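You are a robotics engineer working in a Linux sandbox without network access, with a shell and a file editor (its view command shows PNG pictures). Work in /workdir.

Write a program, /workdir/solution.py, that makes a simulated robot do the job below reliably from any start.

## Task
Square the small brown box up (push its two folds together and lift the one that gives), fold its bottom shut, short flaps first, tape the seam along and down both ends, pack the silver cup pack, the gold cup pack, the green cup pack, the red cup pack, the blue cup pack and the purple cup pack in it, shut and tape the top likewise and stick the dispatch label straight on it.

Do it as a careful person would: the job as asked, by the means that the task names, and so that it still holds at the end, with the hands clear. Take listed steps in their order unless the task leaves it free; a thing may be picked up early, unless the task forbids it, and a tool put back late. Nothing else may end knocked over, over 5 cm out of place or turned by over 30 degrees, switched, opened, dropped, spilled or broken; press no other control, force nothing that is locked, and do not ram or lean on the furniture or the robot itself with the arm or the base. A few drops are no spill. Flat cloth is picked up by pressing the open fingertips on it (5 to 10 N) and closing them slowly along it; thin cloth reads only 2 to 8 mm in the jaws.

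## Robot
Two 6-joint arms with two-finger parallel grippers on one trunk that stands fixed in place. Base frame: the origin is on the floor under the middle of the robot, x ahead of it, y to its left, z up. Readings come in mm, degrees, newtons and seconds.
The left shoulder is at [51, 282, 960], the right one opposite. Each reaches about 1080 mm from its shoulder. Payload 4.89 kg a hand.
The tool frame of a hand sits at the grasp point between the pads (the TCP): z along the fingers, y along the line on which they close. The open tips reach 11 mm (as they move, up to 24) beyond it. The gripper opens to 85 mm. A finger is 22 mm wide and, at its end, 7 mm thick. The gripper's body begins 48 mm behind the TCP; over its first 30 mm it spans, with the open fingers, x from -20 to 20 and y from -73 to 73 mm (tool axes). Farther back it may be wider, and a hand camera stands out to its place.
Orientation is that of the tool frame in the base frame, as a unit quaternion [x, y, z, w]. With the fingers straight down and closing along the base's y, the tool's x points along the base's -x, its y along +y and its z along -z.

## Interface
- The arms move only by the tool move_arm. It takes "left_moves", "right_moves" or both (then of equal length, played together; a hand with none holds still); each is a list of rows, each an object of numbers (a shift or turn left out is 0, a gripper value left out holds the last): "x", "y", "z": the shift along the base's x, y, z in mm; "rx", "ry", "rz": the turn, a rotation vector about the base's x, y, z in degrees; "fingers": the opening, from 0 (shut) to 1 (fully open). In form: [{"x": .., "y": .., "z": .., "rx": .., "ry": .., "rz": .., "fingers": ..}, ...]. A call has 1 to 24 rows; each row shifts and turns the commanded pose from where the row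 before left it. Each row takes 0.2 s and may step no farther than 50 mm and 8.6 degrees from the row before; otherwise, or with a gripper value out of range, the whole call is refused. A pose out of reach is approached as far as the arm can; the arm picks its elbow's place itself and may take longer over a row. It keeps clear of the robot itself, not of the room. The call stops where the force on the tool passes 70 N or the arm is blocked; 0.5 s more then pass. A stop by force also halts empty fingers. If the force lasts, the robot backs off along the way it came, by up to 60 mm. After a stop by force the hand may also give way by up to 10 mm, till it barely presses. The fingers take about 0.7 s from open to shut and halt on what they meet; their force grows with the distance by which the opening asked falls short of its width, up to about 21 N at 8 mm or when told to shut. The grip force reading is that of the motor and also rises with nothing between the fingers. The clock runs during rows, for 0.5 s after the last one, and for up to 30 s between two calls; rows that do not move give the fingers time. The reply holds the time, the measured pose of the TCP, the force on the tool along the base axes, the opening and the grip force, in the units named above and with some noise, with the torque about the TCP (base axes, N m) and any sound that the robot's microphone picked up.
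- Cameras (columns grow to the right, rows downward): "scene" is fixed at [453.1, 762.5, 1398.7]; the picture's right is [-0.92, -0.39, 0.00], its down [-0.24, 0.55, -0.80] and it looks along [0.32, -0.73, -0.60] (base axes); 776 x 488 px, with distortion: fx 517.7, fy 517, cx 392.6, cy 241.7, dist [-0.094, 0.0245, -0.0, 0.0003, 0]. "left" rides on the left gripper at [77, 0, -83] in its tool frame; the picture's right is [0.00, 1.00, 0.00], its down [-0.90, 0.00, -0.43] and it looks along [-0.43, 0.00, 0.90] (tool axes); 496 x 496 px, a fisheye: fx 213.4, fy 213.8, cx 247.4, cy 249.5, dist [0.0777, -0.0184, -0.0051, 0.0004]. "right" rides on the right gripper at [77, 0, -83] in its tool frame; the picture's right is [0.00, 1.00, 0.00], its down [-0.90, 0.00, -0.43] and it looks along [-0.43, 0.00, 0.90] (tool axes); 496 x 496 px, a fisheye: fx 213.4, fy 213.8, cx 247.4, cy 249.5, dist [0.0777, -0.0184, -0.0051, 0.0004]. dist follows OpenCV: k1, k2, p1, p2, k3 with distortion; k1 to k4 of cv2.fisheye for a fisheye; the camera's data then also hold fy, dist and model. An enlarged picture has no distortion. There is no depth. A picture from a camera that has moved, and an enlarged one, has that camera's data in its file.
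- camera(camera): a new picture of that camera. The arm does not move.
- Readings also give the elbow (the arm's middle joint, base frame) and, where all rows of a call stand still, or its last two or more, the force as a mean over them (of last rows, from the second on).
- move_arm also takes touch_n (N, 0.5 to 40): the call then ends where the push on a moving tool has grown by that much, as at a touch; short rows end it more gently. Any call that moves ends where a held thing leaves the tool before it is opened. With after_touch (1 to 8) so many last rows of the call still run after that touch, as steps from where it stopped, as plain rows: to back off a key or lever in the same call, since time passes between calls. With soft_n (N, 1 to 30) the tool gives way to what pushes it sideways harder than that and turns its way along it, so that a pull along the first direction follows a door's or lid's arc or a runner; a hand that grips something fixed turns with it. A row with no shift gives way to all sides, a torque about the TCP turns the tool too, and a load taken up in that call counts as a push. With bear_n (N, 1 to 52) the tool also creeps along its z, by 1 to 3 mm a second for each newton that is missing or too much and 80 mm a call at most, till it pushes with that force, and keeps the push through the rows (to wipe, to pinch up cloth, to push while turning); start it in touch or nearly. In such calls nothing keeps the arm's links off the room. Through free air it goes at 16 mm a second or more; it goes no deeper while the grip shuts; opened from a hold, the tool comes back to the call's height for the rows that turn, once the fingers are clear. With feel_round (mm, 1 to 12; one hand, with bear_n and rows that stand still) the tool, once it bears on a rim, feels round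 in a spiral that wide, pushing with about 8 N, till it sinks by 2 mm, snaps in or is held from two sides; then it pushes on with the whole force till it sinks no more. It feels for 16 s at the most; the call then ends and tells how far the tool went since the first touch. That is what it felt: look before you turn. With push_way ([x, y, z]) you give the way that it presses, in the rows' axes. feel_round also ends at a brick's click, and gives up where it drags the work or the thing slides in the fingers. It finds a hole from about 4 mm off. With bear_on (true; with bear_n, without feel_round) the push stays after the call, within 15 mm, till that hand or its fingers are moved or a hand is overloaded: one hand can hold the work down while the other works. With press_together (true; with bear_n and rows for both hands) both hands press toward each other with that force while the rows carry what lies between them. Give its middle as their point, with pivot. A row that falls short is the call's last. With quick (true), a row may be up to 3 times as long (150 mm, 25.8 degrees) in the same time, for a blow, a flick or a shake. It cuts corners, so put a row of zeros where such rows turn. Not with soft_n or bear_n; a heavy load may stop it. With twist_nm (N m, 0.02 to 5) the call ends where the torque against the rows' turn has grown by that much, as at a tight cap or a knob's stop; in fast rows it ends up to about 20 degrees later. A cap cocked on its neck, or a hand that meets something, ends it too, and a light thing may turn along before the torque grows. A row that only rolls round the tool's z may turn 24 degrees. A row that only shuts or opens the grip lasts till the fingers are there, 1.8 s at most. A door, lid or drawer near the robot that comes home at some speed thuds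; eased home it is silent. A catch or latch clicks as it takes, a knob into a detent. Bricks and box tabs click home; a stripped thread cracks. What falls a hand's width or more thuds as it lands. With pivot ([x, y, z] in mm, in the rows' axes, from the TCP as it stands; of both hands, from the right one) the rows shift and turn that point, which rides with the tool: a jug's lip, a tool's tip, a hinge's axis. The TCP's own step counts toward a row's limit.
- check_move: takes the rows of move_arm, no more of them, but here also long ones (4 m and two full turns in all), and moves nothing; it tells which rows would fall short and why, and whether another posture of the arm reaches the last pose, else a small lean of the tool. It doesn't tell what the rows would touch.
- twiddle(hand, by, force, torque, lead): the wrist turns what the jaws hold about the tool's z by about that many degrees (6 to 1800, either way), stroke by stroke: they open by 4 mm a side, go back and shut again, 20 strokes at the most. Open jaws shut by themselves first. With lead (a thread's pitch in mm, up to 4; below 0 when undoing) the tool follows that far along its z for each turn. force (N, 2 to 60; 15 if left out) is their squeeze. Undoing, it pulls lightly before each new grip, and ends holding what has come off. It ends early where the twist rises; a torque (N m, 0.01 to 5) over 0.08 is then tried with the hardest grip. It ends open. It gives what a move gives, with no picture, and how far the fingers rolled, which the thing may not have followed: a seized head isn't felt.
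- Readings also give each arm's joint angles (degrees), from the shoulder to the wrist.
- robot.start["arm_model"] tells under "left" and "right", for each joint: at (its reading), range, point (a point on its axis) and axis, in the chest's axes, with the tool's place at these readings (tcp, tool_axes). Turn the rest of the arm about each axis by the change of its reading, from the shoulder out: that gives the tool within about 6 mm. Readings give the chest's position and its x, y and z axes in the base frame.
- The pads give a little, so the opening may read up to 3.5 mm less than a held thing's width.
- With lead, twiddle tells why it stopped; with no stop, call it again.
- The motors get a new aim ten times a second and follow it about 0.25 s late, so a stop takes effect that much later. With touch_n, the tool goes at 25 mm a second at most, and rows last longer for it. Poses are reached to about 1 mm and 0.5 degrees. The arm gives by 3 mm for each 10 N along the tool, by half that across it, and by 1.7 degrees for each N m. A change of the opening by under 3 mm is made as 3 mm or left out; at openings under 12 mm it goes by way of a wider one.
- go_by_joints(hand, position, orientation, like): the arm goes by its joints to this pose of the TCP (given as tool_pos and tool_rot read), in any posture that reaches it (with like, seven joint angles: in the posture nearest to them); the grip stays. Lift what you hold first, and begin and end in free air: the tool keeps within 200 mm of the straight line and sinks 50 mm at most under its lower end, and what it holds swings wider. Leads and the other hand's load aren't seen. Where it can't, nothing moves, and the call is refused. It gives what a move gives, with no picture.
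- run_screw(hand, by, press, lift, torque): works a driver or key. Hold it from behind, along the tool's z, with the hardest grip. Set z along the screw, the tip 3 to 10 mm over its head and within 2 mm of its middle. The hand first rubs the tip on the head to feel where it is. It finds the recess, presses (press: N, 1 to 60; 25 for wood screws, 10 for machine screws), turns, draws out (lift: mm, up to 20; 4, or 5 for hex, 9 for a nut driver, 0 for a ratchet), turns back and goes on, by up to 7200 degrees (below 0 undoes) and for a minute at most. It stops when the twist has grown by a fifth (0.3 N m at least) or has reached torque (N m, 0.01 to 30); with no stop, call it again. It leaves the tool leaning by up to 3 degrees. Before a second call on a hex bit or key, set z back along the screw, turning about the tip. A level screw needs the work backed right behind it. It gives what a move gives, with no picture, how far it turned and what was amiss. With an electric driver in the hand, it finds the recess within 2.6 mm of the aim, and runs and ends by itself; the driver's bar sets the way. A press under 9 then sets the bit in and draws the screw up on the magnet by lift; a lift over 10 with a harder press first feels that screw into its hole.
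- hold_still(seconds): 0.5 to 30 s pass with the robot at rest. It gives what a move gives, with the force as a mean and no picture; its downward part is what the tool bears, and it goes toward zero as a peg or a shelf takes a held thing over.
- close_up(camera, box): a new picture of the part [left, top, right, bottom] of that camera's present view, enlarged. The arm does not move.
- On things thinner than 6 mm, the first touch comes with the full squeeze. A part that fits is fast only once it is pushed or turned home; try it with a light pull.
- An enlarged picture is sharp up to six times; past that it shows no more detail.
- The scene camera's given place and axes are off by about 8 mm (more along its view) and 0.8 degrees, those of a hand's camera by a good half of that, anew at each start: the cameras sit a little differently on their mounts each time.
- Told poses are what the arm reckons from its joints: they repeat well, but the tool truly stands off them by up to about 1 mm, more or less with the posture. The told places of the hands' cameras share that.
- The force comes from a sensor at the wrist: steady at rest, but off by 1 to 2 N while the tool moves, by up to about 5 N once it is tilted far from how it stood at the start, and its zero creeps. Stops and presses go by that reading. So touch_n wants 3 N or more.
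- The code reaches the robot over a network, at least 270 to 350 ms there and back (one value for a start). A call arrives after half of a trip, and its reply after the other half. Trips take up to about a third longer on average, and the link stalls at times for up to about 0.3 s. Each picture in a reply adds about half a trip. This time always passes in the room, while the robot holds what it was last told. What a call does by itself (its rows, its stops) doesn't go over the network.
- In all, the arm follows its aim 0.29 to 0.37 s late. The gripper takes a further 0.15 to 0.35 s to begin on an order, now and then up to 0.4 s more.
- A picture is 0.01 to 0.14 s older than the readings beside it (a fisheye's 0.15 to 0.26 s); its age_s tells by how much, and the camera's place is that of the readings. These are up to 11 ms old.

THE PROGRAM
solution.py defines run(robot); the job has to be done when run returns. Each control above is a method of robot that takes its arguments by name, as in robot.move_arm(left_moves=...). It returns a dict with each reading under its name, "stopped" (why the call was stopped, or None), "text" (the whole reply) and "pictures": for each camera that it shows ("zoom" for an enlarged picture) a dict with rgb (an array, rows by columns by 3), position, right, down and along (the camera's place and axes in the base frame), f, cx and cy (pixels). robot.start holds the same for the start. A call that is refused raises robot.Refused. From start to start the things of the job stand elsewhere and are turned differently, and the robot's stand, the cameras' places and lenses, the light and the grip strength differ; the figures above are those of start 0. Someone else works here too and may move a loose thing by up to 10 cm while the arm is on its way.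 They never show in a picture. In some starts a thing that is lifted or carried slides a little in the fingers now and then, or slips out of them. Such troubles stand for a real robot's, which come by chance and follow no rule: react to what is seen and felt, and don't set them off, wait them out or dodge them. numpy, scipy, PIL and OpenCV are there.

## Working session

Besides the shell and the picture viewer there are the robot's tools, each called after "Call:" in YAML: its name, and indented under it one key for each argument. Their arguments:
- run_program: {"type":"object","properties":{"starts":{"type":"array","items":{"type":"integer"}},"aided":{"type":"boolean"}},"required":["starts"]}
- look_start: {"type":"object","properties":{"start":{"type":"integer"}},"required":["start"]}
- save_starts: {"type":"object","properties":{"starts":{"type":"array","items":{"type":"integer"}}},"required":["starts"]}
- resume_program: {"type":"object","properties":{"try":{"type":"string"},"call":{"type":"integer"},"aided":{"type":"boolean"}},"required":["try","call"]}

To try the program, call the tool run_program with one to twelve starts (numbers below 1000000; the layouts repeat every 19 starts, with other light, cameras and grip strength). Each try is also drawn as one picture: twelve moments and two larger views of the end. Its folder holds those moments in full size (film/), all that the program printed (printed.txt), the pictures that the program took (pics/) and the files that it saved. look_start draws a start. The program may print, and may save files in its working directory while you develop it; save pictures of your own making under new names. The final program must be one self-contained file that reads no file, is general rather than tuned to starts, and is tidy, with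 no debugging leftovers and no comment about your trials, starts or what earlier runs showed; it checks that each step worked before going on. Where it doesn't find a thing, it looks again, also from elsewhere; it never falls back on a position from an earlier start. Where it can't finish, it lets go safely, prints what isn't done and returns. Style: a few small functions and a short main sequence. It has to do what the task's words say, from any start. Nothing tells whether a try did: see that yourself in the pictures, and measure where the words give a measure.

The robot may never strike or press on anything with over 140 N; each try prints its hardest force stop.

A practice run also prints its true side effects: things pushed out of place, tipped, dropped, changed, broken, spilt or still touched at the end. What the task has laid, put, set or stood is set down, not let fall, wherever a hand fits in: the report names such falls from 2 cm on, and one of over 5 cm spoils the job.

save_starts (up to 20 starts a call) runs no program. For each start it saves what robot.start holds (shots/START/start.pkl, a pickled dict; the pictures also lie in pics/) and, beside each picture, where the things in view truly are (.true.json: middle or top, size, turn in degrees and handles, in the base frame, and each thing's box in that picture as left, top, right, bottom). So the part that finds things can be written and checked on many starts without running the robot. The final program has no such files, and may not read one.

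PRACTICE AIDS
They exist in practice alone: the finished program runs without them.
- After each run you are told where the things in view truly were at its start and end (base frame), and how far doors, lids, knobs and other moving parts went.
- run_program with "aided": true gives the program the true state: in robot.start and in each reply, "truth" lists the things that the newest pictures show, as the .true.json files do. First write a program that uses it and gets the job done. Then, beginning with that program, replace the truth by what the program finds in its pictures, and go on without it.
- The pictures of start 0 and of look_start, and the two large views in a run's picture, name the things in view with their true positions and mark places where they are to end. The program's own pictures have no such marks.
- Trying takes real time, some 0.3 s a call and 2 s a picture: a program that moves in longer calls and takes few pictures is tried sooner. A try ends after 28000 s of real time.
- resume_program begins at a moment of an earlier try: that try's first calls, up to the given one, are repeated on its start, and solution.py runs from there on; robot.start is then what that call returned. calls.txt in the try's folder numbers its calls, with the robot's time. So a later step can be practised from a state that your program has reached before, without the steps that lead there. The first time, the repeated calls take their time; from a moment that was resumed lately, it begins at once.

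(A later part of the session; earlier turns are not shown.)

Call:
run_program:
  starts: [89,90,91,92,93,94,95,96,97,98,99,100]
  aided: true

```text
start 89: the program ran to its end; ended at 618 s after 294 calls; force stops 0; side effects: cup pack was dropped, not set down; gold cup pack was let fall 21 cm into its place; picture: runs/055_start89/film.png
truly, at the start (base frame, mm): small brown box middle [811.0, 254.0, 742.0], turned -101.0 degrees; silver cup pack middle [647.0, -120.0, 774.0], turned -156.0 degrees; small brown box inside top [767.0, 263.0, 833.0], turned -101.0 degrees; gold cup pack middle [787.0, -117.0, 774.0], turned 142.0 degrees; green cup pack middle [882.0, -278.0, 774.0], turned -168.0 degrees; red cup pack middle [679.0, -233.0, 774.0], turned -51.0 degrees; blue cup pack middle [773.0, -232.0, 774.0], turned -74.0 degrees; purple cup pack middle [945.0, -40.0, 774.0], turned 83.0 degrees; dispatch label middle [993.0, -183.0, 815.0], turned -79.0 degrees; small brown box back bottom flap middle [683.0, 95.0, 752.0], turned to 0.0 degrees (shut 90.0, open 0.0); small brown box right bottom flap middle [679.0, 55.0, 745.0], turned to -0.0 degrees (shut 90.0, open 0.0); small brown box front bottom flap middle [716.0, 272.0, 742.0], turned to 0.0 degrees (shut 90.0, open 0.0); small brown box left bottom flap middle [727.0, 311.0, 749.0], turned to 0.0 degrees (shut 90.0, open 0.0); small brown box back wall middle [777.0, 78.0, 752.0], turned to 178.0 degrees (shut 90.0, open 0.0); small brown box right wall middle [770.0, 38.0, 745.0], turned to 2.0 degrees (shut 90.0, open 0.0)
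truly, at the end (base frame, mm): small brown box middle [709.0, 221.0, 792.0], turned 0.0 degrees; green cup pack middle [882.0, -278.0, 774.0], turned -168.0 degrees; red cup pack middle [679.0, -233.0, 774.0], turned -51.0 degrees; blue cup pack middle [773.0, -232.0, 774.0], turned -74.0 degrees; purple cup pack middle [945.0, -40.0, 774.0], turned 83.0 degrees; dispatch label middle [993.0, -183.0, 815.0], turned -79.0 degrees; small brown box back top flap middle [711.0, 38.0, 889.0], turned to 1.1 degrees (shut 90.0, open 0.0); small brown box front top flap middle [709.0, 221.0, 889.0], turned to 0.5 degrees (shut 90.0, open 0.0); small brown box left top flap middle [579.0, 130.0, 885.0], turned to 0.6 degrees (shut 90.0, open 0.0); small brown box back wall middle [711.0, 38.0, 792.0], turned to 91.0 degrees (shut 90.0, open 0.0); small brown box left wall middle [578.0, 130.0, 792.0], turned to 89.0 degrees (shut 90.0, open 0.0); small brown box right top flap middle [842.0, 129.0, 885.0], turned to -0.0 degrees (shut 90.0, open 0.0); small brown box left bottom flap middle [624.0, 130.0, 746.0], turned to 90.1 degrees (shut 90.0, open 0.0); red tape gun middle [850.0, 528.0, 769.0], turned -21.0 degrees
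truly, parts that move: small brown box back bottom flap turns from 90 (shut) to 0 (open) degrees: 0 at the start, 0 to 90.4 on the way, 90.3 at the end; small brown box right bottom flap turns from 90 (shut) to 0 (open) degrees: -0 at the start, -0 to 154.7 on the way, 90.8 at the end; small brown box front bottom flap turns from 90 (shut) to 0 (open) degrees: 0 at the start, 0 to 90.4 on the way, 90.3 at the end; small brown box left bottom flap turns from 90 (shut) to 0 (open) degrees: 0 at the start, -2.3 to 156.9 on the way, 90.1 at the end; small brown box back wall turns from 90 (shut) to 0 (open) degrees: 178 at the start, 45 to 178 on the way, 91 at the end; small brown box right wall turns from 90 (shut) to 0 (open) degrees: 2 at the start, 2 to 135 on the way, 89 at the end; small brown box left wall turns from 90 (shut) to 0 (open) degrees: 2 at the start, 2 to 135 on the way, 89 at the end; small brown box back top flap turns from 90 (shut) to 0 (open) degrees: 0 at the start, 0 to 1.1 on the way, 1.1 at the end
Stopped, because the hand has no room at a fallen cup pack. Not done: pack the cup packs, fold the top shut, drop gun.

start 90: the program ran to its end; ended at 995 s after 461 calls; force stops 0; side effects: cup pack was dropped, not set down; silver cup pack was let fall 20 cm into its place; green cup pack was let fall 4 cm into its place; picture: runs/055_start90/film.png
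truly, at the start (base frame, mm): small brown box middle [761.0, 327.0, 742.0], turned -94.0 degrees; silver cup pack middle [669.0, -92.0, 774.0], turned -117.0 degrees; small brown box inside top [716.0, 331.0, 833.0], turned -94.0 degrees; gold cup pack middle [780.0, -52.0, 774.0], turned -3.0 degrees; green cup pack middle [853.0, -52.0, 774.0], turned 92.0 degrees; red cup pack middle [633.0, -219.0, 774.0], turned -159.0 degrees; blue cup pack middle [715.0, -174.0, 774.0], turned -1.0 degrees; purple cup pack middle [892.0, -247.0, 774.0], turned 12.0 degrees; dispatch label middle [961.0, -125.0, 815.0], turned -66.0 degrees; small brown box back bottom flap middle [651.0, 155.0, 752.0], turned to 0.0 degrees (shut 90.0, open 0.0); small brown box front bottom flap middle [665.0, 334.0, 742.0], turned to 0.0 degrees (shut 90.0, open 0.0); small brown box left bottom flap middle [672.0, 374.0, 749.0], turned to 0.0 degrees (shut 90.0, open 0.0); small brown box right bottom flap middle [652.0, 115.0, 745.0], turned to -0.0 degrees (shut 90.0, open 0.0); small brown box back wall middle [747.0, 148.0, 752.0], turned to 178.0 degrees (shut 90.0, open 0.0); small brown box left wall middle [764.0, 367.0, 749.0], turned to 2.0 degrees (shut 90.0, open 0.0)
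truly, at the end (base frame, mm): small brown box middle [710.0, 226.0, 792.0], turned 0.0 degrees; silver cup pack middle [658.0, 98.0, 781.0], turned -125.0 degrees; green cup pack middle [724.0, 187.0, 778.0], turned 106.0 degrees; red cup pack middle [723.0, 85.0, 778.0], turned -165.0 degrees; blue cup pack middle [625.0, 142.0, 781.0], turned 33.0 degrees; purple cup pack middle [655.0, 188.0, 781.0], turned 16.0 degrees; dispatch label middle [961.0, -125.0, 815.0], turned -66.0 degrees; small brown box back top flap middle [711.0, 43.0, 889.0], turned to 1.0 degrees (shut 90.0, open 0.0); small brown box front top flap middle [710.0, 227.0, 889.0], turned to -1.5 degrees (shut 90.0, open 0.0); small brown box left top flap middle [579.0, 134.0, 885.0], turned to 0.3 degrees (shut 90.0, open 0.0); small brown box back wall middle [711.0, 42.0, 792.0], turned to 90.6 degrees (shut 90.0, open 0.0); small brown box left wall middle [578.0, 134.0, 792.0], turned to 89.4 degrees (shut 90.0, open 0.0); small brown box right top flap middle [842.0, 133.0, 885.0], turned to 0.0 degrees (shut 90.0, open 0.0); small brown box left bottom flap middle [624.0, 134.0, 746.0], turned to 90.0 degrees (shut 90.0, open 0.0)
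truly, parts that move: small brown box back bottom flap turns from 90 (shut) to 0 (open) degrees: 0 at the start, 0 to 90.4 on the way, 90.3 at the end; small brown box front bottom flap turns from 90 (shut) to 0 (open) degrees: 0 at the start, 0 to 90.5 on the way, 90.2 at the end; small brown box left bottom flap turns from 90 (shut) to 0 (open) degrees: 0 at the start, -0.7 to 157.1 on the way, 90 at the end; small brown box right bottom flap turns from 90 (shut) to 0 (open) degrees: -0 at the start, -0.5 to 154.8 on the way, 90.1 at the end; small brown box back wall turns from 90 (shut) to 0 (open) degrees: 178 at the start, 45 to 178 on the way, 90.6 at the end; small brown box left wall turns from 90 (shut) to 0 (open) degrees: 2 at the start, 2 to 135 on the way, 89.4 at the end; small brown box left top flap turns from 90 (shut) to 0 (open) degrees: 0 at the start, 0 to 0.3 on the way, 0.3 at the end; small brown box front top flap turns from 90 (shut) to 0 (open) degrees: 0 at the start, -1.6 to 0.8 on the way, -1.5 at the end
Stopped, because the hand has no room at a fallen cup pack. Not done: pack the cup packs, fold the top shut, drop gun.

start 91: the program ran to its end; ended at 841 s after 394 calls; force stops 0; side effects: cup pack was dropped, not set down; green cup pack was let fall 4 cm into its place; blue cup pack was let fall 21 cm into its place; picture: runs/055_start91/film.png
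truly, at the start (base frame, mm): small brown box middle [755.0, 263.0, 742.0], turned -93.0 degrees; silver cup pack middle [791.0, -225.0, 774.0], turned 99.0 degrees; small brown box inside top [710.0, 265.0, 833.0], turned -93.0 degrees; gold cup pack middle [721.0, -80.0, 774.0], turned -94.0 degrees; green cup pack middle [901.0, -189.0, 774.0], turned -62.0 degrees; red cup pack middle [683.0, -179.0, 774.0], turned 69.0 degrees; blue cup pack middle [701.0, -282.0, 774.0], turned -15.0 degrees; purple cup pack middle [946.0, -273.0, 774.0], turned -161.0 degrees; dispatch label middle [1061.0, -137.0, 815.0], turned -87.0 degrees; small brown box back bottom flap middle [651.0, 88.0, 752.0], turned to 0.0 degrees (shut 90.0, open 0.0); small brown box front bottom flap middle [659.0, 268.0, 742.0], turned to 0.0 degrees (shut 90.0, open 0.0); small brown box right bottom flap middle [653.0, 48.0, 745.0], turned to -0.0 degrees (shut 90.0, open 0.0); small brown box left bottom flap middle [664.0, 307.0, 749.0], turned to 0.0 degrees (shut 90.0, open 0.0); small brown box back wall middle [747.0, 84.0, 752.0], turned to 178.0 degrees (shut 90.0, open 0.0); small brown box left wall middle [757.0, 303.0, 749.0], turned to 2.0 degrees (shut 90.0, open 0.0)
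truly, at the end (base frame, mm): small brown box middle [709.0, 222.0, 792.0], turned -1.0 degrees; silver cup pack middle [694.0, 133.0, 778.0], turned 137.0 degrees; gold cup pack middle [777.0, -139.0, 766.0], turned 175.0 degrees; green cup pack middle [723.0, 189.0, 778.0], turned -51.0 degrees; red cup pack middle [721.0, 82.0, 778.0], turned -8.0 degrees; blue cup pack middle [664.0, 79.0, 773.0], turned 11.0 degrees; purple cup pack middle [946.0, -273.0, 774.0], turned -161.0 degrees; dispatch label middle [1061.0, -137.0, 815.0], turned -87.0 degrees; small brown box back top flap middle [710.0, 39.0, 889.0], turned to 1.2 degrees (shut 90.0, open 0.0); small brown box front top flap middle [709.0, 221.0, 889.0], turned to 1.3 degrees (shut 90.0, open 0.0); small brown box left top flap middle [578.0, 131.0, 885.0], turned to 0.7 degrees (shut 90.0, open 0.0); small brown box back wall middle [710.0, 38.0, 792.0], turned to 90.8 degrees (shut 90.0, open 0.0); small brown box left wall middle [578.0, 131.0, 792.0], turned to 89.2 degrees (shut 90.0, open 0.0); small brown box right top flap middle [841.0, 129.0, 885.0], turned to 0.0 degrees (shut 90.0, open 0.0); small brown box left bottom flap middle [623.0, 131.0, 746.0], turned to 90.0 degrees (shut 90.0, open 0.0); small brown box back bottom flap middle [710.0, 84.0, 742.0], turned to 90.2 degrees (shut 90.0, open 0.0)
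truly, parts that move: small brown box back bottom flap turns from 90 (shut) to 0 (open) degrees: 0 at the start, 0 to 90.4 on the way, 90.2 at the end; small brown box front bottom flap turns from 90 (shut) to 0 (open) degrees: 0 at the start, 0 to 90.4 on the way, 90.2 at the end; small brown box right bottom flap turns from 90 (shut) to 0 (open) degrees: -0 at the start, -1.1 to 153.8 on the way, 90 at the end; small brown box left bottom flap turns from 90 (shut) to 0 (open) degrees: 0 at the start, -1.1 to 157.6 on the way, 90 at the end; small brown box back wall turns from 90 (shut) to 0 (open) degrees: 178 at the start, 45 to 178 on the way, 90.8 at the end; small brown box left wall turns from 90 (shut) to 0 (open) degrees: 2 at the start, 2 to 135 on the way, 89.2 at the end; small brown box left top flap turns from 90 (shut) to 0 (open) degrees: 0 at the start, 0 to 0.7 on the way, 0.7 at the end; small brown box back top flap turns from 90 (shut) to 0 (open) degrees: 0 at the start, 0 to 1.2 on the way, 1.2 at the end
Stopped, because the hand has no room at a fallen cup pack. Not done: pack the cup packs, fold the top shut, drop gun.

start 92: the program ran to its end; ended at 882 s after 415 calls; force stops 0; side effects: none; picture: runs/055_start92/film.png
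truly, at the start (base frame, mm): small brown box middle [738.0, 287.0, 742.0], turned -73.0 degrees; silver cup pack middle [715.0, -165.0, 774.0], turned 147.0 degrees; small brown box inside top [696.0, 274.0, 833.0], turned -73.0 degrees; gold cup pack middle [743.0, -66.0, 774.0], turned -115.0 degrees; green cup pack middle [977.0, -238.0, 774.0], turned -76.0 degrees; red cup pack middle [837.0, -112.0, 774.0], turned -15.0 degrees; blue cup pack middle [639.0, -84.0, 774.0], turned -174.0 degrees; purple cup pack middle [830.0, -206.0, 774.0], turned -13.0 degrees; dispatch label middle [950.0, -127.0, 815.0], turned -82.0 degrees; small brown box front bottom flap middle [646.0, 258.0, 742.0], turned to 0.0 degrees (shut 90.0, open 0.0); small brown box left bottom flap middle [638.0, 298.0, 749.0], turned to 0.0 degrees (shut 90.0, open 0.0); small brown box back bottom flap middle [700.0, 86.0, 752.0], turned to 0.0 degrees (shut 90.0, open 0.0); small brown box right bottom flap middle [715.0, 49.0, 745.0], turned to -0.0 degrees (shut 90.0, open 0.0); small brown box left wall middle [726.0, 325.0, 749.0], turned to 2.0 degrees (shut 90.0, open 0.0); small brown box back wall middle [792.0, 115.0, 752.0], turned to 178.0 degrees (shut 90.0, open 0.0)
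truly, at the end (base frame, mm): small brown box middle [651.0, 221.0, 792.0], turned 37.0 degrees; gold cup pack middle [686.0, 197.0, 777.0], turned -72.0 degrees; dispatch label middle [950.0, -127.0, 815.0], turned -82.0 degrees; small brown box front top flap middle [672.0, 192.0, 871.0], turned to 52.5 degrees (shut 90.0, open 0.0); small brown box left top flap middle [636.0, 96.0, 841.0], turned to 87.7 degrees (shut 90.0, open 0.0); red tape gun middle [691.0, 461.0, 789.0], turned 26.0 degrees; small brown box back top flap middle [738.0, 103.0, 870.0], turned to 53.5 degrees (shut 90.0, open 0.0); small brown box left wall middle [600.0, 69.0, 792.0], turned to 89.9 degrees (shut 90.0, open 0.0); small brown box right top flap middle [775.0, 199.0, 836.0], turned to 94.1 degrees (shut 90.0, open 0.0); small brown box back wall middle [760.0, 74.0, 792.0], turned to 90.1 degrees (shut 90.0, open 0.0); small brown box right wall middle [812.0, 226.0, 792.0], turned to 89.9 degrees (shut 90.0, open 0.0); small brown box front bottom flap middle [678.0, 184.0, 742.0], turned to 90.0 degrees (shut 90.0, open 0.0); small brown box right bottom flap middle [775.0, 199.0, 745.0], turned to 89.7 degrees (shut 90.0, open 0.0)
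truly, parts that move: small brown box front bottom flap turns from 90 (shut) to 0 (open) degrees: 0 at the start, 0 to 90.4 on the way, 90 at the end; small brown box left bottom flap turns from 90 (shut) to 0 (open) degrees: 0 at the start, -1.3 to 155.4 on the way, 90 at the end; small brown box back bottom flap turns from 90 (shut) to 0 (open) degrees: 0 at the start, 0 to 90.4 on the way, 90 at the end; small brown box right bottom flap turns from 90 (shut) to 0 (open) degrees: -0 at the start, -0.6 to 154.7 on the way, 89.7 at the end; small brown box left wall turns from 90 (shut) to 0 (open) degrees: 2 at the start, 2 to 135 on the way, 89.9 at the end; small brown box back wall turns from 90 (shut) to 0 (open) degrees: 178 at the start, 45 to 178 on the way, 90.1 at the end; small brown box left top flap turns from 90 (shut) to 0 (open) degrees: 0 at the start, 0 to 104.2 on the way, 87.7 at the end; small brown box front top flap turns from 90 (shut) to 0 (open) degrees: 0 at the start, 0 to 90.5 on the way, 52.5 at the end
Stopped, because test over. Not done: drop gun.

start 93: the program ran to its end; ended at 1094 s after 539 calls; force stops 0; side effects: cups tape gun on the floor; cup pack was dropped, not set down; blue cup pack was let fall 16 cm into its place; picture: runs/055_start93/film.png
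truly, at the start (base frame, mm): small brown box middle [769.0, 214.0, 742.0], turned -96.0 degrees; silver cup pack middle [650.0, -120.0, 774.0], turned 17.0 degrees; small brown box inside top [725.0, 219.0, 833.0], turned -96.0 degrees; gold cup pack middle [743.0, -124.0, 774.0], turned 19.0 degrees; green cup pack middle [824.0, -280.0, 774.0], turned -86.0 degrees; red cup pack middle [644.0, -245.0, 774.0], turned 14.0 degrees; blue cup pack middle [737.0, -233.0, 774.0], turned 152.0 degrees; purple cup pack middle [838.0, -190.0, 774.0], turned 93.0 degrees; dispatch label middle [945.0, -146.0, 815.0], turned -88.0 degrees; small brown box back bottom flap middle [653.0, 46.0, 752.0], turned to 0.0 degrees (shut 90.0, open 0.0); small brown box front bottom flap middle [673.0, 225.0, 742.0], turned to 0.0 degrees (shut 90.0, open 0.0); small brown box left bottom flap middle [682.0, 264.0, 749.0], turned to 0.0 degrees (shut 90.0, open 0.0); small brown box back wall middle [749.0, 35.0, 752.0], turned to 178.0 degrees (shut 90.0, open 0.0); small brown box left wall middle [774.0, 254.0, 749.0], turned to 2.0 degrees (shut 90.0, open 0.0)
truly, at the end (base frame, mm): small brown box middle [651.0, 221.0, 792.0], turned 37.0 degrees; gold cup pack middle [680.0, 208.0, 777.0], turned -179.0 degrees; dispatch label middle [945.0, -146.0, 815.0], turned -88.0 degrees; small brown box front top flap middle [673.0, 191.0, 870.0], turned to 53.4 degrees (shut 90.0, open 0.0); small brown box left top flap middle [636.0, 94.0, 841.0], turned to 88.2 degrees (shut 90.0, open 0.0); small brown box back top flap middle [737.0, 101.0, 871.0], turned to 52.8 degrees (shut 90.0, open 0.0); small brown box left wall middle [599.0, 68.0, 792.0], turned to 90.7 degrees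 (shut 90.0, open 0.0); small brown box right top flap middle [774.0, 198.0, 837.0], turned to 92.7 degrees (shut 90.0, open 0.0); small brown box back wall middle [759.0, 72.0, 792.0], turned to 89.3 degrees (shut 90.0, open 0.0); small brown box right wall middle [811.0, 225.0, 792.0], turned to 90.7 degrees (shut 90.0, open 0.0); small brown box right bottom flap middle [774.0, 198.0, 745.0], turned to 89.7 degrees (shut 90.0, open 0.0)
truly, parts that move: small brown box back bottom flap turns from 90 (shut) to 0 (open) degrees: 0 at the start, 0 to 90.4 on the way, 90 at the end; small brown box front bottom flap turns from 90 (shut) to 0 (open) degrees: 0 at the start, 0 to 90.4 on the way, 90 at the end; small brown box left bottom flap turns from 90 (shut) to 0 (open) degrees: 0 at the start, -2.9 to 154.7 on the way, 90 at the end; small brown box back wall turns from 90 (shut) to 0 (open) degrees: 178 at the start, 45 to 178 on the way, 89.3 at the end; small brown box left wall turns from 90 (shut) to 0 (open) degrees: 2 at the start, 2 to 135 on the way, 90.7 at the end; small brown box back top flap turns from 90 (shut) to 0 (open) degrees: 0 at the start, 0 to 90.3 on the way, 52.8 at the end; small brown box front top flap turns from 90 (shut) to 0 (open) degrees: 0 at the start, -1.1 to 90.4 on the way, 53.4 at the end; small brown box left top flap turns from 90 (shut) to 0 (open) degrees: 0 at the start, 0 to 104.2 on the way, 88.2 at the end
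Stopped, because test over. Not done: drop gun.

start 94: the program ran to its end; ended at 1303 s after 632 calls; force stops 0; side effects: cups tape gun on the floor; picture: runs/055_start94/film.png
truly, at the start (base frame, mm): small brown box middle [765.0, 340.0, 742.0], turned -90.0 degrees; silver cup pack middle [610.0, -33.0, 774.0], turned -158.0 degrees; small brown box inside top [720.0, 340.0, 833.0], turned -90.0 degrees; gold cup pack middle [745.0, -45.0, 774.0], turned -90.0 degrees; green cup pack middle [847.0, -21.0, 774.0], turned 43.0 degrees; red cup pack middle [684.0, -158.0, 774.0], turned -49.0 degrees; blue cup pack middle [767.0, -121.0, 774.0], turned 76.0 degrees; purple cup pack middle [840.0, -152.0, 774.0], turned 84.0 degrees; dispatch label middle [940.0, -80.0, 815.0], turned -90.0 degrees; small brown box left bottom flap middle [673.0, 380.0, 749.0], turned to 0.0 degrees (shut 90.0, open 0.0); small brown box front bottom flap middle [669.0, 340.0, 742.0], turned to 0.0 degrees (shut 90.0, open 0.0); small brown box left wall middle [765.0, 380.0, 749.0], turned to 2.0 degrees (shut 90.0, open 0.0); small brown box back bottom flap middle [669.0, 160.0, 752.0], turned to 0.0 degrees (shut 90.0, open 0.0); small brown box left top flap middle [857.0, 380.0, 749.0], turned to 0.0 degrees (shut 90.0, open 0.0); small brown box front top flap middle [861.0, 340.0, 742.0], turned to 0.0 degrees (shut 90.0, open 0.0); small brown box back wall middle [765.0, 160.0, 752.0], turned to 178.0 degrees (shut 90.0, open 0.0)
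truly, at the end (base frame, mm): small brown box middle [650.0, 219.0, 792.0], turned 37.0 degrees; gold cup pack middle [686.0, 195.0, 777.0], turned -46.0 degrees; dispatch label middle [940.0, -80.0, 815.0], turned -90.0 degrees; small brown box front top flap middle [672.0, 190.0, 871.0], turned to 52.5 degrees (shut 90.0, open 0.0); small brown box left top flap middle [636.0, 94.0, 841.0], turned to 87.7 degrees (shut 90.0, open 0.0); small brown box back top flap middle [739.0, 102.0, 870.0], turned to 53.5 degrees (shut 90.0, open 0.0); small brown box left wall middle [600.0, 67.0, 792.0], turned to 89.8 degrees (shut 90.0, open 0.0); small brown box right top flap middle [775.0, 197.0, 836.0], turned to 93.6 degrees (shut 90.0, open 0.0); small brown box back wall middle [761.0, 72.0, 792.0], turned to 90.2 degrees (shut 90.0, open 0.0); small brown box right wall middle [811.0, 225.0, 792.0], turned to 89.8 degrees (shut 90.0, open 0.0); small brown box right bottom flap middle [774.0, 197.0, 745.0], turned to 89.7 degrees (shut 90.0, open 0.0)
truly, parts that move: small brown box left bottom flap turns from 90 (shut) to 0 (open) degrees: 0 at the start, -1.9 to 156.9 on the way, 90 at the end; small brown box front bottom flap turns from 90 (shut) to 0 (open) degrees: 0 at the start, 0 to 90.4 on the way, 90 at the end; small brown box left wall turns from 90 (shut) to 0 (open) degrees: 2 at the start, 2 to 135 on the way, 89.8 at the end; small brown box back bottom flap turns from 90 (shut) to 0 (open) degrees: 0 at the start, 0 to 90.4 on the way, 90 at the end; small brown box left top flap turns from 90 (shut) to 0 (open) degrees: 0 at the start, 0 to 104.2 on the way, 87.7 at the end; small brown box front top flap turns from 90 (shut) to 0 (open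) degrees: 0 at the start, -1.3 to 90.5 on the way, 52.5 at the end; small brown box back wall turns from 90 (shut) to 0 (open) degrees: 178 at the start, 45 to 178 on the way, 90.2 at the end; small brown box right bottom flap turns from 90 (shut) to 0 (open) degrees: -0 at the start, -0.7 to 152.1 on the way, 89.7 at the end
Stopped, because test over. Not done: drop gun.

start 95: the program ran to its end; ended at 809 s after 375 calls; force stops 0; side effects: cup pack was dropped, not set down; red cup pack was let fall 21 cm into its place; picture: runs/055_start95/film.png
truly, at the start (base frame, mm): silver cup pack middle [686.0, -85.0, 774.0], turned 174.0 degrees; small brown box inside top [644.0, 258.0, 833.0], turned -75.0 degrees; gold cup pack middle [975.0, -240.0, 774.0], turned 172.0 degrees; green cup pack middle [842.0, -99.0, 774.0], turned -93.0 degrees; red cup pack middle [664.0, -228.0, 774.0], turned -95.0 degrees; blue cup pack middle [749.0, -203.0, 774.0], turned -81.0 degrees; purple cup pack middle [829.0, -188.0, 774.0], turned -62.0 degrees; dispatch label middle [962.0, -104.0, 815.0], turned -86.0 degrees; small brown box left bottom flap middle [588.0, 284.0, 749.0], turned to 0.0 degrees (shut 90.0, open 0.0); small brown box front bottom flap middle [594.0, 245.0, 742.0], turned to 0.0 degrees (shut 90.0, open 0.0); small brown box left wall middle [677.0, 308.0, 749.0], turned to 2.0 degrees (shut 90.0, open 0.0); small brown box back bottom flap middle [640.0, 71.0, 752.0], turned to 0.0 degrees (shut 90.0, open 0.0); small brown box back wall middle [733.0, 95.0, 752.0], turned to 178.0 degrees (shut 90.0, open 0.0); small brown box left top flap middle [767.0, 332.0, 749.0], turned to 0.0 degrees (shut 90.0, open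 0.0); small brown box front top flap middle [781.0, 294.0, 742.0], turned to 0.0 degrees (shut 90.0, open 0.0); small brown box right wall middle [744.0, 56.0, 745.0], turned to 2.0 degrees (shut 90.0, open 0.0)
truly, at the end (base frame, mm): small brown box middle [713.0, 223.0, 792.0], turned 0.0 degrees; silver cup pack middle [662.0, -202.0, 765.0], turned -10.0 degrees; gold cup pack middle [730.0, -137.0, 766.0], turned 1.0 degrees; green cup pack middle [881.0, -166.0, 765.0], turned 67.0 degrees; blue cup pack middle [747.0, -213.0, 774.0], turned -81.0 degrees; purple cup pack middle [826.0, -190.0, 774.0], turned -65.0 degrees; dispatch label middle [962.0, -104.0, 815.0], turned -86.0 degrees; small brown box back top flap middle [710.0, 40.0, 889.0], turned to 0.6 degrees (shut 90.0, open 0.0); small brown box front top flap middle [713.0, 224.0, 889.0], turned to -1.4 degrees (shut 90.0, open 0.0); small brown box left top flap middle [580.0, 131.0, 885.0], turned to 0.5 degrees (shut 90.0, open 0.0); small brown box back wall middle [710.0, 40.0, 792.0], turned to 89.1 degrees (shut 90.0, open 0.0); small brown box left wall middle [580.0, 131.0, 792.0], turned to 90.9 degrees (shut 90.0, open 0.0); small brown box right top flap middle [843.0, 132.0, 885.0], turned to 0.0 degrees (shut 90.0, open 0.0); small brown box left bottom flap middle [625.0, 131.0, 746.0], turned to 90.0 degrees (shut 90.0, open 0.0); red tape gun middle [801.0, 569.0, 769.0], turned -29.0 degrees; small brown box front bottom flap middle [713.0, 178.0, 742.0], turned to 90.2 degrees (shut 90.0, open 0.0)
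truly, parts that move: small brown box left bottom flap turns from 90 (shut) to 0 (open) degrees: 0 at the start, -1.9 to 155.8 on the way, 90 at the end; small brown box front bottom flap turns from 90 (shut) to 0 (open) degrees: 0 at the start, 0 to 90.4 on the way, 90.2 at the end; small brown box left wall turns from 90 (shut) to 0 (open) degrees: 2 at the start, 2 to 135 on the way, 90.9 at the end; small brown box back bottom flap turns from 90 (shut) to 0 (open) degrees: 0 at the start, 0 to 90.4 on the way, 90.3 at the end; small brown box back wall turns from 90 (shut) to 0 (open) degrees: 178 at the start, 45 to 178 on the way, 89.1 at the end; small brown box left top flap turns from 90 (shut) to 0 (open) degrees: 0 at the start, 0 to 0.5 on the way, 0.5 at the end; small brown box front top flap turns from 90 (shut) to 0 (open) degrees: 0 at the start, -1.4 to 0.5 on the way, -1.4 at the end; small brown box right wall turns from 90 (shut) to 0 (open) degrees: 2 at the start, 2 to 135 on the way, 90.9 at the end
Stopped, because the hand has no room at a fallen cup pack. Not done: pack the cup packs, fold the top shut, drop gun.

start 96: the program ran to its end; ended at 843 s after 402 calls; force stops 0; side effects: cup pack was dropped, not set down; purple cup pack was let fall 17 cm into its place; picture: runs/055_start96/film.png
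truly, at the start (base frame, mm): small brown box middle [765.0, 290.0, 742.0], turned -90.0 degrees; silver cup pack middle [615.0, -101.0, 774.0], turned -43.0 degrees; small brown box inside top [720.0, 290.0, 833.0], turned -90.0 degrees; gold cup pack middle [734.0, -74.0, 774.0], turned -174.0 degrees; green cup pack middle [830.0, -95.0, 774.0], turned -81.0 degrees; red cup pack middle [652.0, -217.0, 774.0], turned -124.0 degrees; blue cup pack middle [813.0, -228.0, 774.0], turned 87.0 degrees; purple cup pack middle [910.0, -250.0, 774.0], turned -121.0 degrees; dispatch label middle [940.0, -130.0, 815.0], turned -90.0 degrees; small brown box back bottom flap middle [669.0, 110.0, 752.0], turned to 0.0 degrees (shut 90.0, open 0.0); small brown box right bottom flap middle [673.0, 70.0, 745.0], turned to -0.0 degrees (shut 90.0, open 0.0); small brown box front bottom flap middle [669.0, 290.0, 742.0], turned to 0.0 degrees (shut 90.0, open 0.0); small brown box left bottom flap middle [673.0, 330.0, 749.0], turned to 0.0 degrees (shut 90.0, open 0.0); small brown box back wall middle [765.0, 110.0, 752.0], turned to 178.0 degrees (shut 90.0, open 0.0); small brown box left wall middle [765.0, 330.0, 749.0], turned to 2.0 degrees (shut 90.0, open 0.0)
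truly, at the end (base frame, mm): small brown box middle [710.0, 222.0, 792.0], turned 1.0 degrees; silver cup pack middle [690.0, 143.0, 778.0], turned -13.0 degrees; gold cup pack middle [723.0, 183.0, 778.0], turned -169.0 degrees; green cup pack middle [723.0, 82.0, 778.0], turned -128.0 degrees; red cup pack middle [623.0, 145.0, 781.0], turned -73.0 degrees; blue cup pack middle [654.0, 187.0, 781.0], turned 99.0 degrees; purple cup pack middle [619.0, 71.0, 773.0], turned 102.0 degrees; dispatch label middle [940.0, -130.0, 815.0], turned -90.0 degrees; small brown box back top flap middle [709.0, 38.0, 889.0], turned to 0.7 degrees (shut 90.0, open 0.0); small brown box front top flap middle [710.0, 222.0, 889.0], turned to -1.2 degrees (shut 90.0, open 0.0); small brown box left top flap middle [578.0, 128.0, 885.0], turned to 0.5 degrees (shut 90.0, open 0.0); small brown box back wall middle [709.0, 38.0, 792.0], turned to 89.3 degrees (shut 90.0, open 0.0); small brown box left wall middle [577.0, 128.0, 792.0], turned to 90.7 degrees (shut 90.0, open 0.0); small brown box right top flap middle [841.0, 131.0, 885.0], turned to 0.0 degrees (shut 90.0, open 0.0); red tape gun middle [790.0, 540.0, 769.0], turned -9.0 degrees; small brown box left bottom flap middle [623.0, 128.0, 746.0], turned to 90.0 degrees (shut 90.0, open 0.0)
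truly, parts that move: small brown box back bottom flap turns from 90 (shut) to 0 (open) degrees: 0 at the start, 0 to 90.4 on the way, 90.2 at the end; small brown box right bottom flap turns from 90 (shut) to 0 (open) degrees: -0 at the start, -0.1 to 154.2 on the way, 90 at the end; small brown box front bottom flap turns from 90 (shut) to 0 (open) degrees: 0 at the start, 0 to 90.4 on the way, 90.2 at the end; small brown box left bottom flap turns from 90 (shut) to 0 (open) degrees: 0 at the start, -0.5 to 157 on the way, 90 at the end; small brown box back wall turns from 90 (shut) to 0 (open) degrees: 178 at the start, 45 to 178 on the way, 89.3 at the end; small brown box left wall turns from 90 (shut) to 0 (open) degrees: 2 at the start, 2 to 135 on the way, 90.7 at the end; small brown box left top flap turns from 90 (shut) to 0 (open) degrees: 0 at the start, 0 to 0.5 on the way, 0.5 at the end; small brown box back top flap turns from 90 (shut) to 0 (open) degrees: 0 at the start, 0 to 0.7 on the way, 0.7 at the end
Stopped, because the hand has no room at a fallen cup pack. Not done: pack the cup packs, fold the top shut, drop gun.

start 97: the program ran to its end; ended at 854 s after 418 calls; force stops 0; side effects: none; picture: runs/055_start97/film.png
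truly, at the start (base frame, mm): small brown box middle [693.0, 362.0, 742.0], turned -85.0 degrees; silver cup pack middle [624.0, -11.0, 774.0], turned 15.0 degrees; small brown box inside top [649.0, 358.0, 833.0], turned -85.0 degrees; gold cup pack middle [708.0, -19.0, 774.0], turned -41.0 degrees; green cup pack middle [827.0, -28.0, 774.0], turned 57.0 degrees; red cup pack middle [611.0, -173.0, 774.0], turned 141.0 degrees; blue cup pack middle [721.0, -110.0, 774.0], turned 126.0 degrees; purple cup pack middle [811.0, -124.0, 774.0], turned -24.0 degrees; dispatch label middle [971.0, -72.0, 815.0], turned -70.0 degrees; small brown box front bottom flap middle [597.0, 353.0, 742.0], turned to 0.0 degrees (shut 90.0, open 0.0); small brown box back wall middle [709.0, 182.0, 752.0], turned to 178.0 degrees (shut 90.0, open 0.0); small brown box back bottom flap middle [613.0, 174.0, 752.0], turned to 0.0 degrees (shut 90.0, open 0.0); small brown box left bottom flap middle [598.0, 394.0, 749.0], turned to 0.0 degrees (shut 90.0, open 0.0); small brown box left wall middle [690.0, 402.0, 749.0], turned to 2.0 degrees (shut 90.0, open 0.0); small brown box front top flap middle [789.0, 370.0, 742.0], turned to 0.0 degrees (shut 90.0, open 0.0); small brown box back top flap middle [805.0, 191.0, 752.0], turned to 0.0 degrees (shut 90.0, open 0.0)
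truly, at the end (base frame, mm): small brown box middle [651.0, 220.0, 792.0], turned 37.0 degrees; gold cup pack middle [686.0, 195.0, 777.0], turned 3.0 degrees; green cup pack middle [751.0, 110.0, 777.0], turned -51.0 degrees; dispatch label middle [971.0, -72.0, 815.0], turned -70.0 degrees; small brown box front top flap middle [673.0, 190.0, 870.0], turned to 53.4 degrees (shut 90.0, open 0.0); small brown box left top flap middle [636.0, 94.0, 841.0], turned to 87.8 degrees (shut 90.0, open 0.0); red tape gun middle [659.0, 504.0, 784.0], turned 13.0 degrees; small brown box back top flap middle [738.0, 101.0, 871.0], turned to 52.7 degrees (shut 90.0, open 0.0); small brown box left wall middle [600.0, 67.0, 792.0], turned to 90.2 degrees (shut 90.0, open 0.0); small brown box right top flap middle [774.0, 198.0, 837.0], turned to 93.3 degrees (shut 90.0, open 0.0); small brown box back wall middle [760.0, 72.0, 792.0], turned to 89.8 degrees (shut 90.0, open 0.0); small brown box right wall middle [811.0, 225.0, 792.0], turned to 90.2 degrees (shut 90.0, open 0.0); small brown box right bottom flap middle [774.0, 198.0, 745.0], turned to 89.7 degrees (shut 90.0, open 0.0)
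truly, parts that move: small brown box front bottom flap turns from 90 (shut) to 0 (open) degrees: 0 at the start, 0 to 90.4 on the way, 90 at the end; small brown box back wall turns from 90 (shut) to 0 (open) degrees: 178 at the start, 45 to 178 on the way, 89.8 at the end; small brown box back bottom flap turns from 90 (shut) to 0 (open) degrees: 0 at the start, 0 to 90.5 on the way, 90 at the end; small brown box left bottom flap turns from 90 (shut) to 0 (open) degrees: 0 at the start, -1 to 157.2 on the way, 90 at the end; small brown box left wall turns from 90 (shut) to 0 (open) degrees: 2 at the start, 2 to 135 on the way, 90.2 at the end; small brown box front top flap turns from 90 (shut) to 0 (open) degrees: 0 at the start, -0.1 to 90.4 on the way, 53.4 at the end; small brown box back top flap turns from 90 (shut) to 0 (open) degrees: 0 at the start, -1.3 to 90.3 on the way, 52.7 at the end; small brown box left top flap turns from 90 (shut) to 0 (open) degrees: 0 at the start, 0 to 104.4 on the way, 87.8 at the end
Stopped, because test over. Not done: drop gun.

start 98: the program ran to its end; ended at 1192 s after 604 calls; force stops 0; side effects: cup pack on the floor; cup pack on the floor; cup pack on the floor; cup pack was dropped, not set down; cup pack was dropped, not set down; cup pack was dropped, not set down; picture: runs/055_start98/film.png
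truly, at the start (base frame, mm): small brown box middle [765.0, 290.0, 742.0], turned -90.0 degrees; silver cup pack middle [612.0, -75.0, 774.0], turned -142.0 degrees; small brown box inside top [720.0, 290.0, 833.0], turned -90.0 degrees; gold cup pack middle [745.0, -95.0, 774.0], turned -90.0 degrees; green cup pack middle [824.0, -76.0, 774.0], turned 84.0 degrees; red cup pack middle [670.0, -216.0, 774.0], turned -145.0 degrees; blue cup pack middle [913.0, -230.0, 774.0], turned -174.0 degrees; purple cup pack middle [777.0, -171.0, 774.0], turned -98.0 degrees; dispatch label middle [940.0, -130.0, 815.0], turned -90.0 degrees; small brown box back bottom flap middle [669.0, 110.0, 752.0], turned to 0.0 degrees (shut 90.0, open 0.0); small brown box front bottom flap middle [669.0, 290.0, 742.0], turned to 0.0 degrees (shut 90.0, open 0.0); small brown box left bottom flap middle [673.0, 330.0, 749.0], turned to 0.0 degrees (shut 90.0, open 0.0); small brown box back wall middle [765.0, 110.0, 752.0], turned to 178.0 degrees (shut 90.0, open 0.0)
truly, at the end (base frame, mm): small brown box middle [706.0, 215.0, 792.0], turned 3.0 degrees; silver cup pack middle [687.0, 129.0, 778.0], turned -100.0 degrees; gold cup pack middle [589.0, 617.0, 26.0], turned 158.0 degrees; green cup pack middle [718.0, 182.0, 778.0], turned 90.0 degrees; red cup pack middle [379.0, -1.0, 26.0], turned 52.0 degrees; dispatch label middle [940.0, -130.0, 815.0], turned -90.0 degrees; small brown box back top flap middle [709.0, 30.0, 889.0], turned to -1.5 degrees (shut 90.0, open 0.0); small brown box left top flap middle [576.0, 117.0, 885.0], turned to 0.4 degrees (shut 90.0, open 0.0); small brown box front top flap middle [706.0, 214.0, 889.0], turned to 1.2 degrees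 (shut 90.0, open 0.0); small brown box back wall middle [709.0, 31.0, 792.0], turned to 88.5 degrees (shut 90.0, open 0.0); small brown box left wall middle [576.0, 117.0, 792.0], turned to 91.5 degrees (shut 90.0, open 0.0); small brown box right top flap middle [839.0, 129.0, 885.0], turned to 0.0 degrees (shut 90.0, open 0.0); small brown box left bottom flap middle [621.0, 118.0, 746.0], turned to 90.0 degrees (shut 90.0, open 0.0); red tape gun middle [789.0, 540.0, 769.0], turned -8.0 degrees; small brown box front bottom flap middle [708.0, 169.0, 742.0], turned to 90.1 degrees (shut 90.0, open 0.0)
truly, parts that move: small brown box back bottom flap turns from 90 (shut) to 0 (open) degrees: 0 at the start, 0 to 90.4 on the way, 90.2 at the end; small brown box front bottom flap turns from 90 (shut) to 0 (open) degrees: 0 at the start, 0 to 90.4 on the way, 90.1 at the end; small brown box left bottom flap turns from 90 (shut) to 0 (open) degrees: 0 at the start, -1.2 to 156.5 on the way, 90 at the end; small brown box back wall turns from 90 (shut) to 0 (open) degrees: 178 at the start, 45 to 178 on the way, 88.5 at the end; small brown box left wall turns from 90 (shut) to 0 (open) degrees: 2 at the start, 2 to 135 on the way, 91.5 at the end; small brown box left top flap turns from 90 (shut) to 0 (open) degrees: 0 at the start, 0 to 0.4 on the way, 0.4 at the end; small brown box back top flap turns from 90 (shut) to 0 (open) degrees: 0 at the start, -1.7 to 1.2 on the way, -1.5 at the end; small brown box front top flap turns from 90 (shut) to 0 (open) degrees: 0 at the start, 0 to 1.4 on the way, 1.2 at the end
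Stopped, because the hand has no room at a fallen cup pack. Not done: pack the cup packs, fold the top shut, drop gun.

start 99: the program ran to its end; ended at 680 s after 319 calls; force stops 0; side effects: cup pack was dropped, not set down; red cup pack was let fall 20 cm into its place; picture: runs/055_start99/film.png
truly, at the start (base frame, mm): small brown box middle [763.0, 316.0, 742.0], turned -95.0 degrees; silver cup pack middle [676.0, -17.0, 774.0], turned 63.0 degrees; small brown box inside top [718.0, 320.0, 833.0], turned -95.0 degrees; gold cup pack middle [778.0, -77.0, 774.0], turned 128.0 degrees; green cup pack middle [902.0, -61.0, 774.0], turned 72.0 degrees; red cup pack middle [680.0, -104.0, 774.0], turned -158.0 degrees; blue cup pack middle [709.0, -189.0, 774.0], turned 58.0 degrees; purple cup pack middle [873.0, -148.0, 774.0], turned -121.0 degrees; dispatch label middle [1044.0, -36.0, 815.0], turned -115.0 degrees; small brown box front bottom flap middle [667.0, 325.0, 742.0], turned to 0.0 degrees (shut 90.0, open 0.0); small brown box left bottom flap middle [674.0, 364.0, 749.0], turned to 0.0 degrees (shut 90.0, open 0.0); small brown box back bottom flap middle [650.0, 145.0, 752.0], turned to 0.0 degrees (shut 90.0, open 0.0); small brown box left wall middle [766.0, 356.0, 749.0], turned to 2.0 degrees (shut 90.0, open 0.0); small brown box back wall middle [746.0, 137.0, 752.0], turned to 178.0 degrees (shut 90.0, open 0.0); small brown box right bottom flap middle [651.0, 105.0, 745.0], turned to -0.0 degrees (shut 90.0, open 0.0); small brown box left top flap middle [858.0, 348.0, 749.0], turned to 0.0 degrees (shut 90.0, open 0.0)
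truly, at the end (base frame, mm): small brown box middle [707.0, 226.0, 792.0], turned 2.0 degrees; gold cup pack middle [716.0, 188.0, 778.0], turned 135.0 degrees; red cup pack middle [605.0, 76.0, 773.0], turned -179.0 degrees; blue cup pack middle [709.0, -189.0, 774.0], turned 58.0 degrees; purple cup pack middle [873.0, -148.0, 774.0], turned -121.0 degrees; dispatch label middle [1044.0, -36.0, 815.0], turned -115.0 degrees; small brown box back top flap middle [709.0, 43.0, 889.0], turned to 0.8 degrees (shut 90.0, open 0.0); small brown box front top flap middle [707.0, 227.0, 889.0], turned to -0.5 degrees (shut 90.0, open 0.0); small brown box left top flap middle [577.0, 129.0, 885.0], turned to 0.6 degrees (shut 90.0, open 0.0); small brown box back wall middle [709.0, 43.0, 792.0], turned to 88.2 degrees (shut 90.0, open 0.0); small brown box left wall middle [576.0, 129.0, 792.0], turned to 91.8 degrees (shut 90.0, open 0.0); small brown box right top flap middle [840.0, 140.0, 885.0], turned to -0.0 degrees (shut 90.0, open 0.0); small brown box left bottom flap middle [622.0, 129.0, 746.0], turned to 90.0 degrees (shut 90.0, open 0.0); small brown box front bottom flap middle [709.0, 181.0, 742.0], turned to 90.2 degrees (shut 90.0, open 0.0)
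truly, parts that move: small brown box front bottom flap turns from 90 (shut) to 0 (open) degrees: 0 at the start, 0 to 90.4 on the way, 90.2 at the end; small brown box left bottom flap turns from 90 (shut) to 0 (open) degrees: 0 at the start, -1.7 to 154.9 on the way, 90 at the end; small brown box back bottom flap turns from 90 (shut) to 0 (open) degrees: 0 at the start, 0 to 90.4 on the way, 90.2 at the end; small brown box left wall turns from 90 (shut) to 0 (open) degrees: 2 at the start, 2 to 135 on the way, 91.8 at the end; small brown box back wall turns from 90 (shut) to 0 (open) degrees: 178 at the start, 45 to 178 on the way, 88.2 at the end; small brown box right bottom flap turns from 90 (shut) to 0 (open) degrees: -0 at the start, -0.4 to 157.3 on the way, 90.1 at the end; small brown box left top flap turns from 90 (shut) to 0 (open) degrees: 0 at the start, 0 to 0.6 on the way, 0.6 at the end; small brown box back top flap turns from 90 (shut) to 0 (open) degrees: 0 at the start, 0 to 0.8 on the way, 0.8 at the end
Stopped, because the hand has no room at a fallen cup pack. Not done: pack the cup packs, fold the top shut, drop gun.

start 100: the program ran to its end; ended at 713 s after 340 calls; force stops 0; side effects: cup pack was dropped, not set down; cup pack was dropped, not set down; green cup pack was let fall 19 cm into its place; picture: runs/055_start100/film.png
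truly, at the start (base frame, mm): small brown box middle [752.0, 251.0, 742.0], turned -90.0 degrees; silver cup pack middle [703.0, -103.0, 774.0], turned -166.0 degrees; small brown box inside top [707.0, 251.0, 833.0], turned -90.0 degrees; gold cup pack middle [838.0, -208.0, 774.0], turned 6.0 degrees; green cup pack middle [844.0, -101.0, 774.0], turned -126.0 degrees; red cup pack middle [675.0, -177.0, 774.0], turned -2.0 degrees; blue cup pack middle [740.0, -262.0, 774.0], turned -75.0 degrees; purple cup pack middle [838.0, -293.0, 774.0], turned -32.0 degrees; dispatch label middle [1008.0, -129.0, 815.0], turned -85.0 degrees; small brown box left bottom flap middle [659.0, 290.0, 749.0], turned to 0.0 degrees (shut 90.0, open 0.0); small brown box front bottom flap middle [655.0, 250.0, 742.0], turned to 0.0 degrees (shut 90.0, open 0.0); small brown box back bottom flap middle [657.0, 70.0, 752.0], turned to 0.0 degrees (shut 90.0, open 0.0); small brown box left wall middle [751.0, 291.0, 749.0], turned to 2.0 degrees (shut 90.0, open 0.0); small brown box right bottom flap middle [661.0, 30.0, 745.0], turned to -0.0 degrees (shut 90.0, open 0.0); small brown box back wall middle [753.0, 71.0, 752.0], turned to 178.0 degrees (shut 90.0, open 0.0)
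truly, at the end (base frame, mm): small brown box middle [712.0, 221.0, 792.0], turned 0.0 degrees; silver cup pack middle [693.0, 130.0, 778.0], turned -101.0 degrees; gold cup pack middle [789.0, -253.0, 766.0], turned 14.0 degrees; green cup pack middle [637.0, 192.0, 774.0], turned -86.0 degrees; red cup pack middle [675.0, -177.0, 774.0], turned -2.0 degrees; blue cup pack middle [739.0, -262.0, 774.0], turned -75.0 degrees; purple cup pack middle [844.0, -301.0, 774.0], turned -30.0 degrees; dispatch label middle [1008.0, -129.0, 815.0], turned -85.0 degrees; small brown box back top flap middle [710.0, 38.0, 889.0], turned to 0.9 degrees (shut 90.0, open 0.0); small brown box front top flap middle [712.0, 221.0, 889.0], turned to -0.1 degrees (shut 90.0, open 0.0); small brown box left top flap middle [580.0, 129.0, 885.0], turned to 0.5 degrees (shut 90.0, open 0.0); small brown box back wall middle [710.0, 37.0, 792.0], turned to 89.8 degrees (shut 90.0, open 0.0); small brown box left wall middle [579.0, 129.0, 792.0], turned to 90.2 degrees (shut 90.0, open 0.0); red tape gun middle [761.0, 534.0, 769.0], turned -15.0 degrees; small brown box right top flap middle [843.0, 129.0, 885.0], turned to 0.0 degrees (shut 90.0, open 0.0); small brown box left bottom flap middle [625.0, 129.0, 747.0], turned to 91.3 degrees (shut 90.0, open 0.0)
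truly, parts that move: small brown box left bottom flap turns from 90 (shut) to 0 (open) degrees: 0 at the start, -1.6 to 155 on the way, 91.3 at the end; small brown box front bottom flap turns from 90 (shut) to 0 (open) degrees: 0 at the start, 0 to 90.5 on the way, 90.3 at the end; small brown box back bottom flap turns from 90 (shut) to 0 (open) degrees: 0 at the start, 0 to 90.5 on the way, 90.4 at the end; small brown box left wall turns from 90 (shut) to 0 (open) degrees: 2 at the start, 2 to 135 on the way, 90.2 at the end; small brown box right bottom flap turns from 90 (shut) to 0 (open) degrees: -0 at the start, -0.1 to 156.1 on the way, 91.8 at the end; small brown box back wall turns from 90 (shut) to 0 (open) degrees: 178 at the start, 45 to 178 on the way, 89.8 at the end; small brown box back top flap turns from 90 (shut) to 0 (open) degrees: 0 at the start, 0 to 0.9 on the way, 0.9 at the end; small brown box front top flap turns from 90 (shut) to 0 (open) degrees: 0 at the start, -0.1 to 0.9 on the way, -0.1 at the end
Stopped, because the hand has no room at a fallen cup pack. Not done: pack the cup packs, fold the top shut, drop gun.
```

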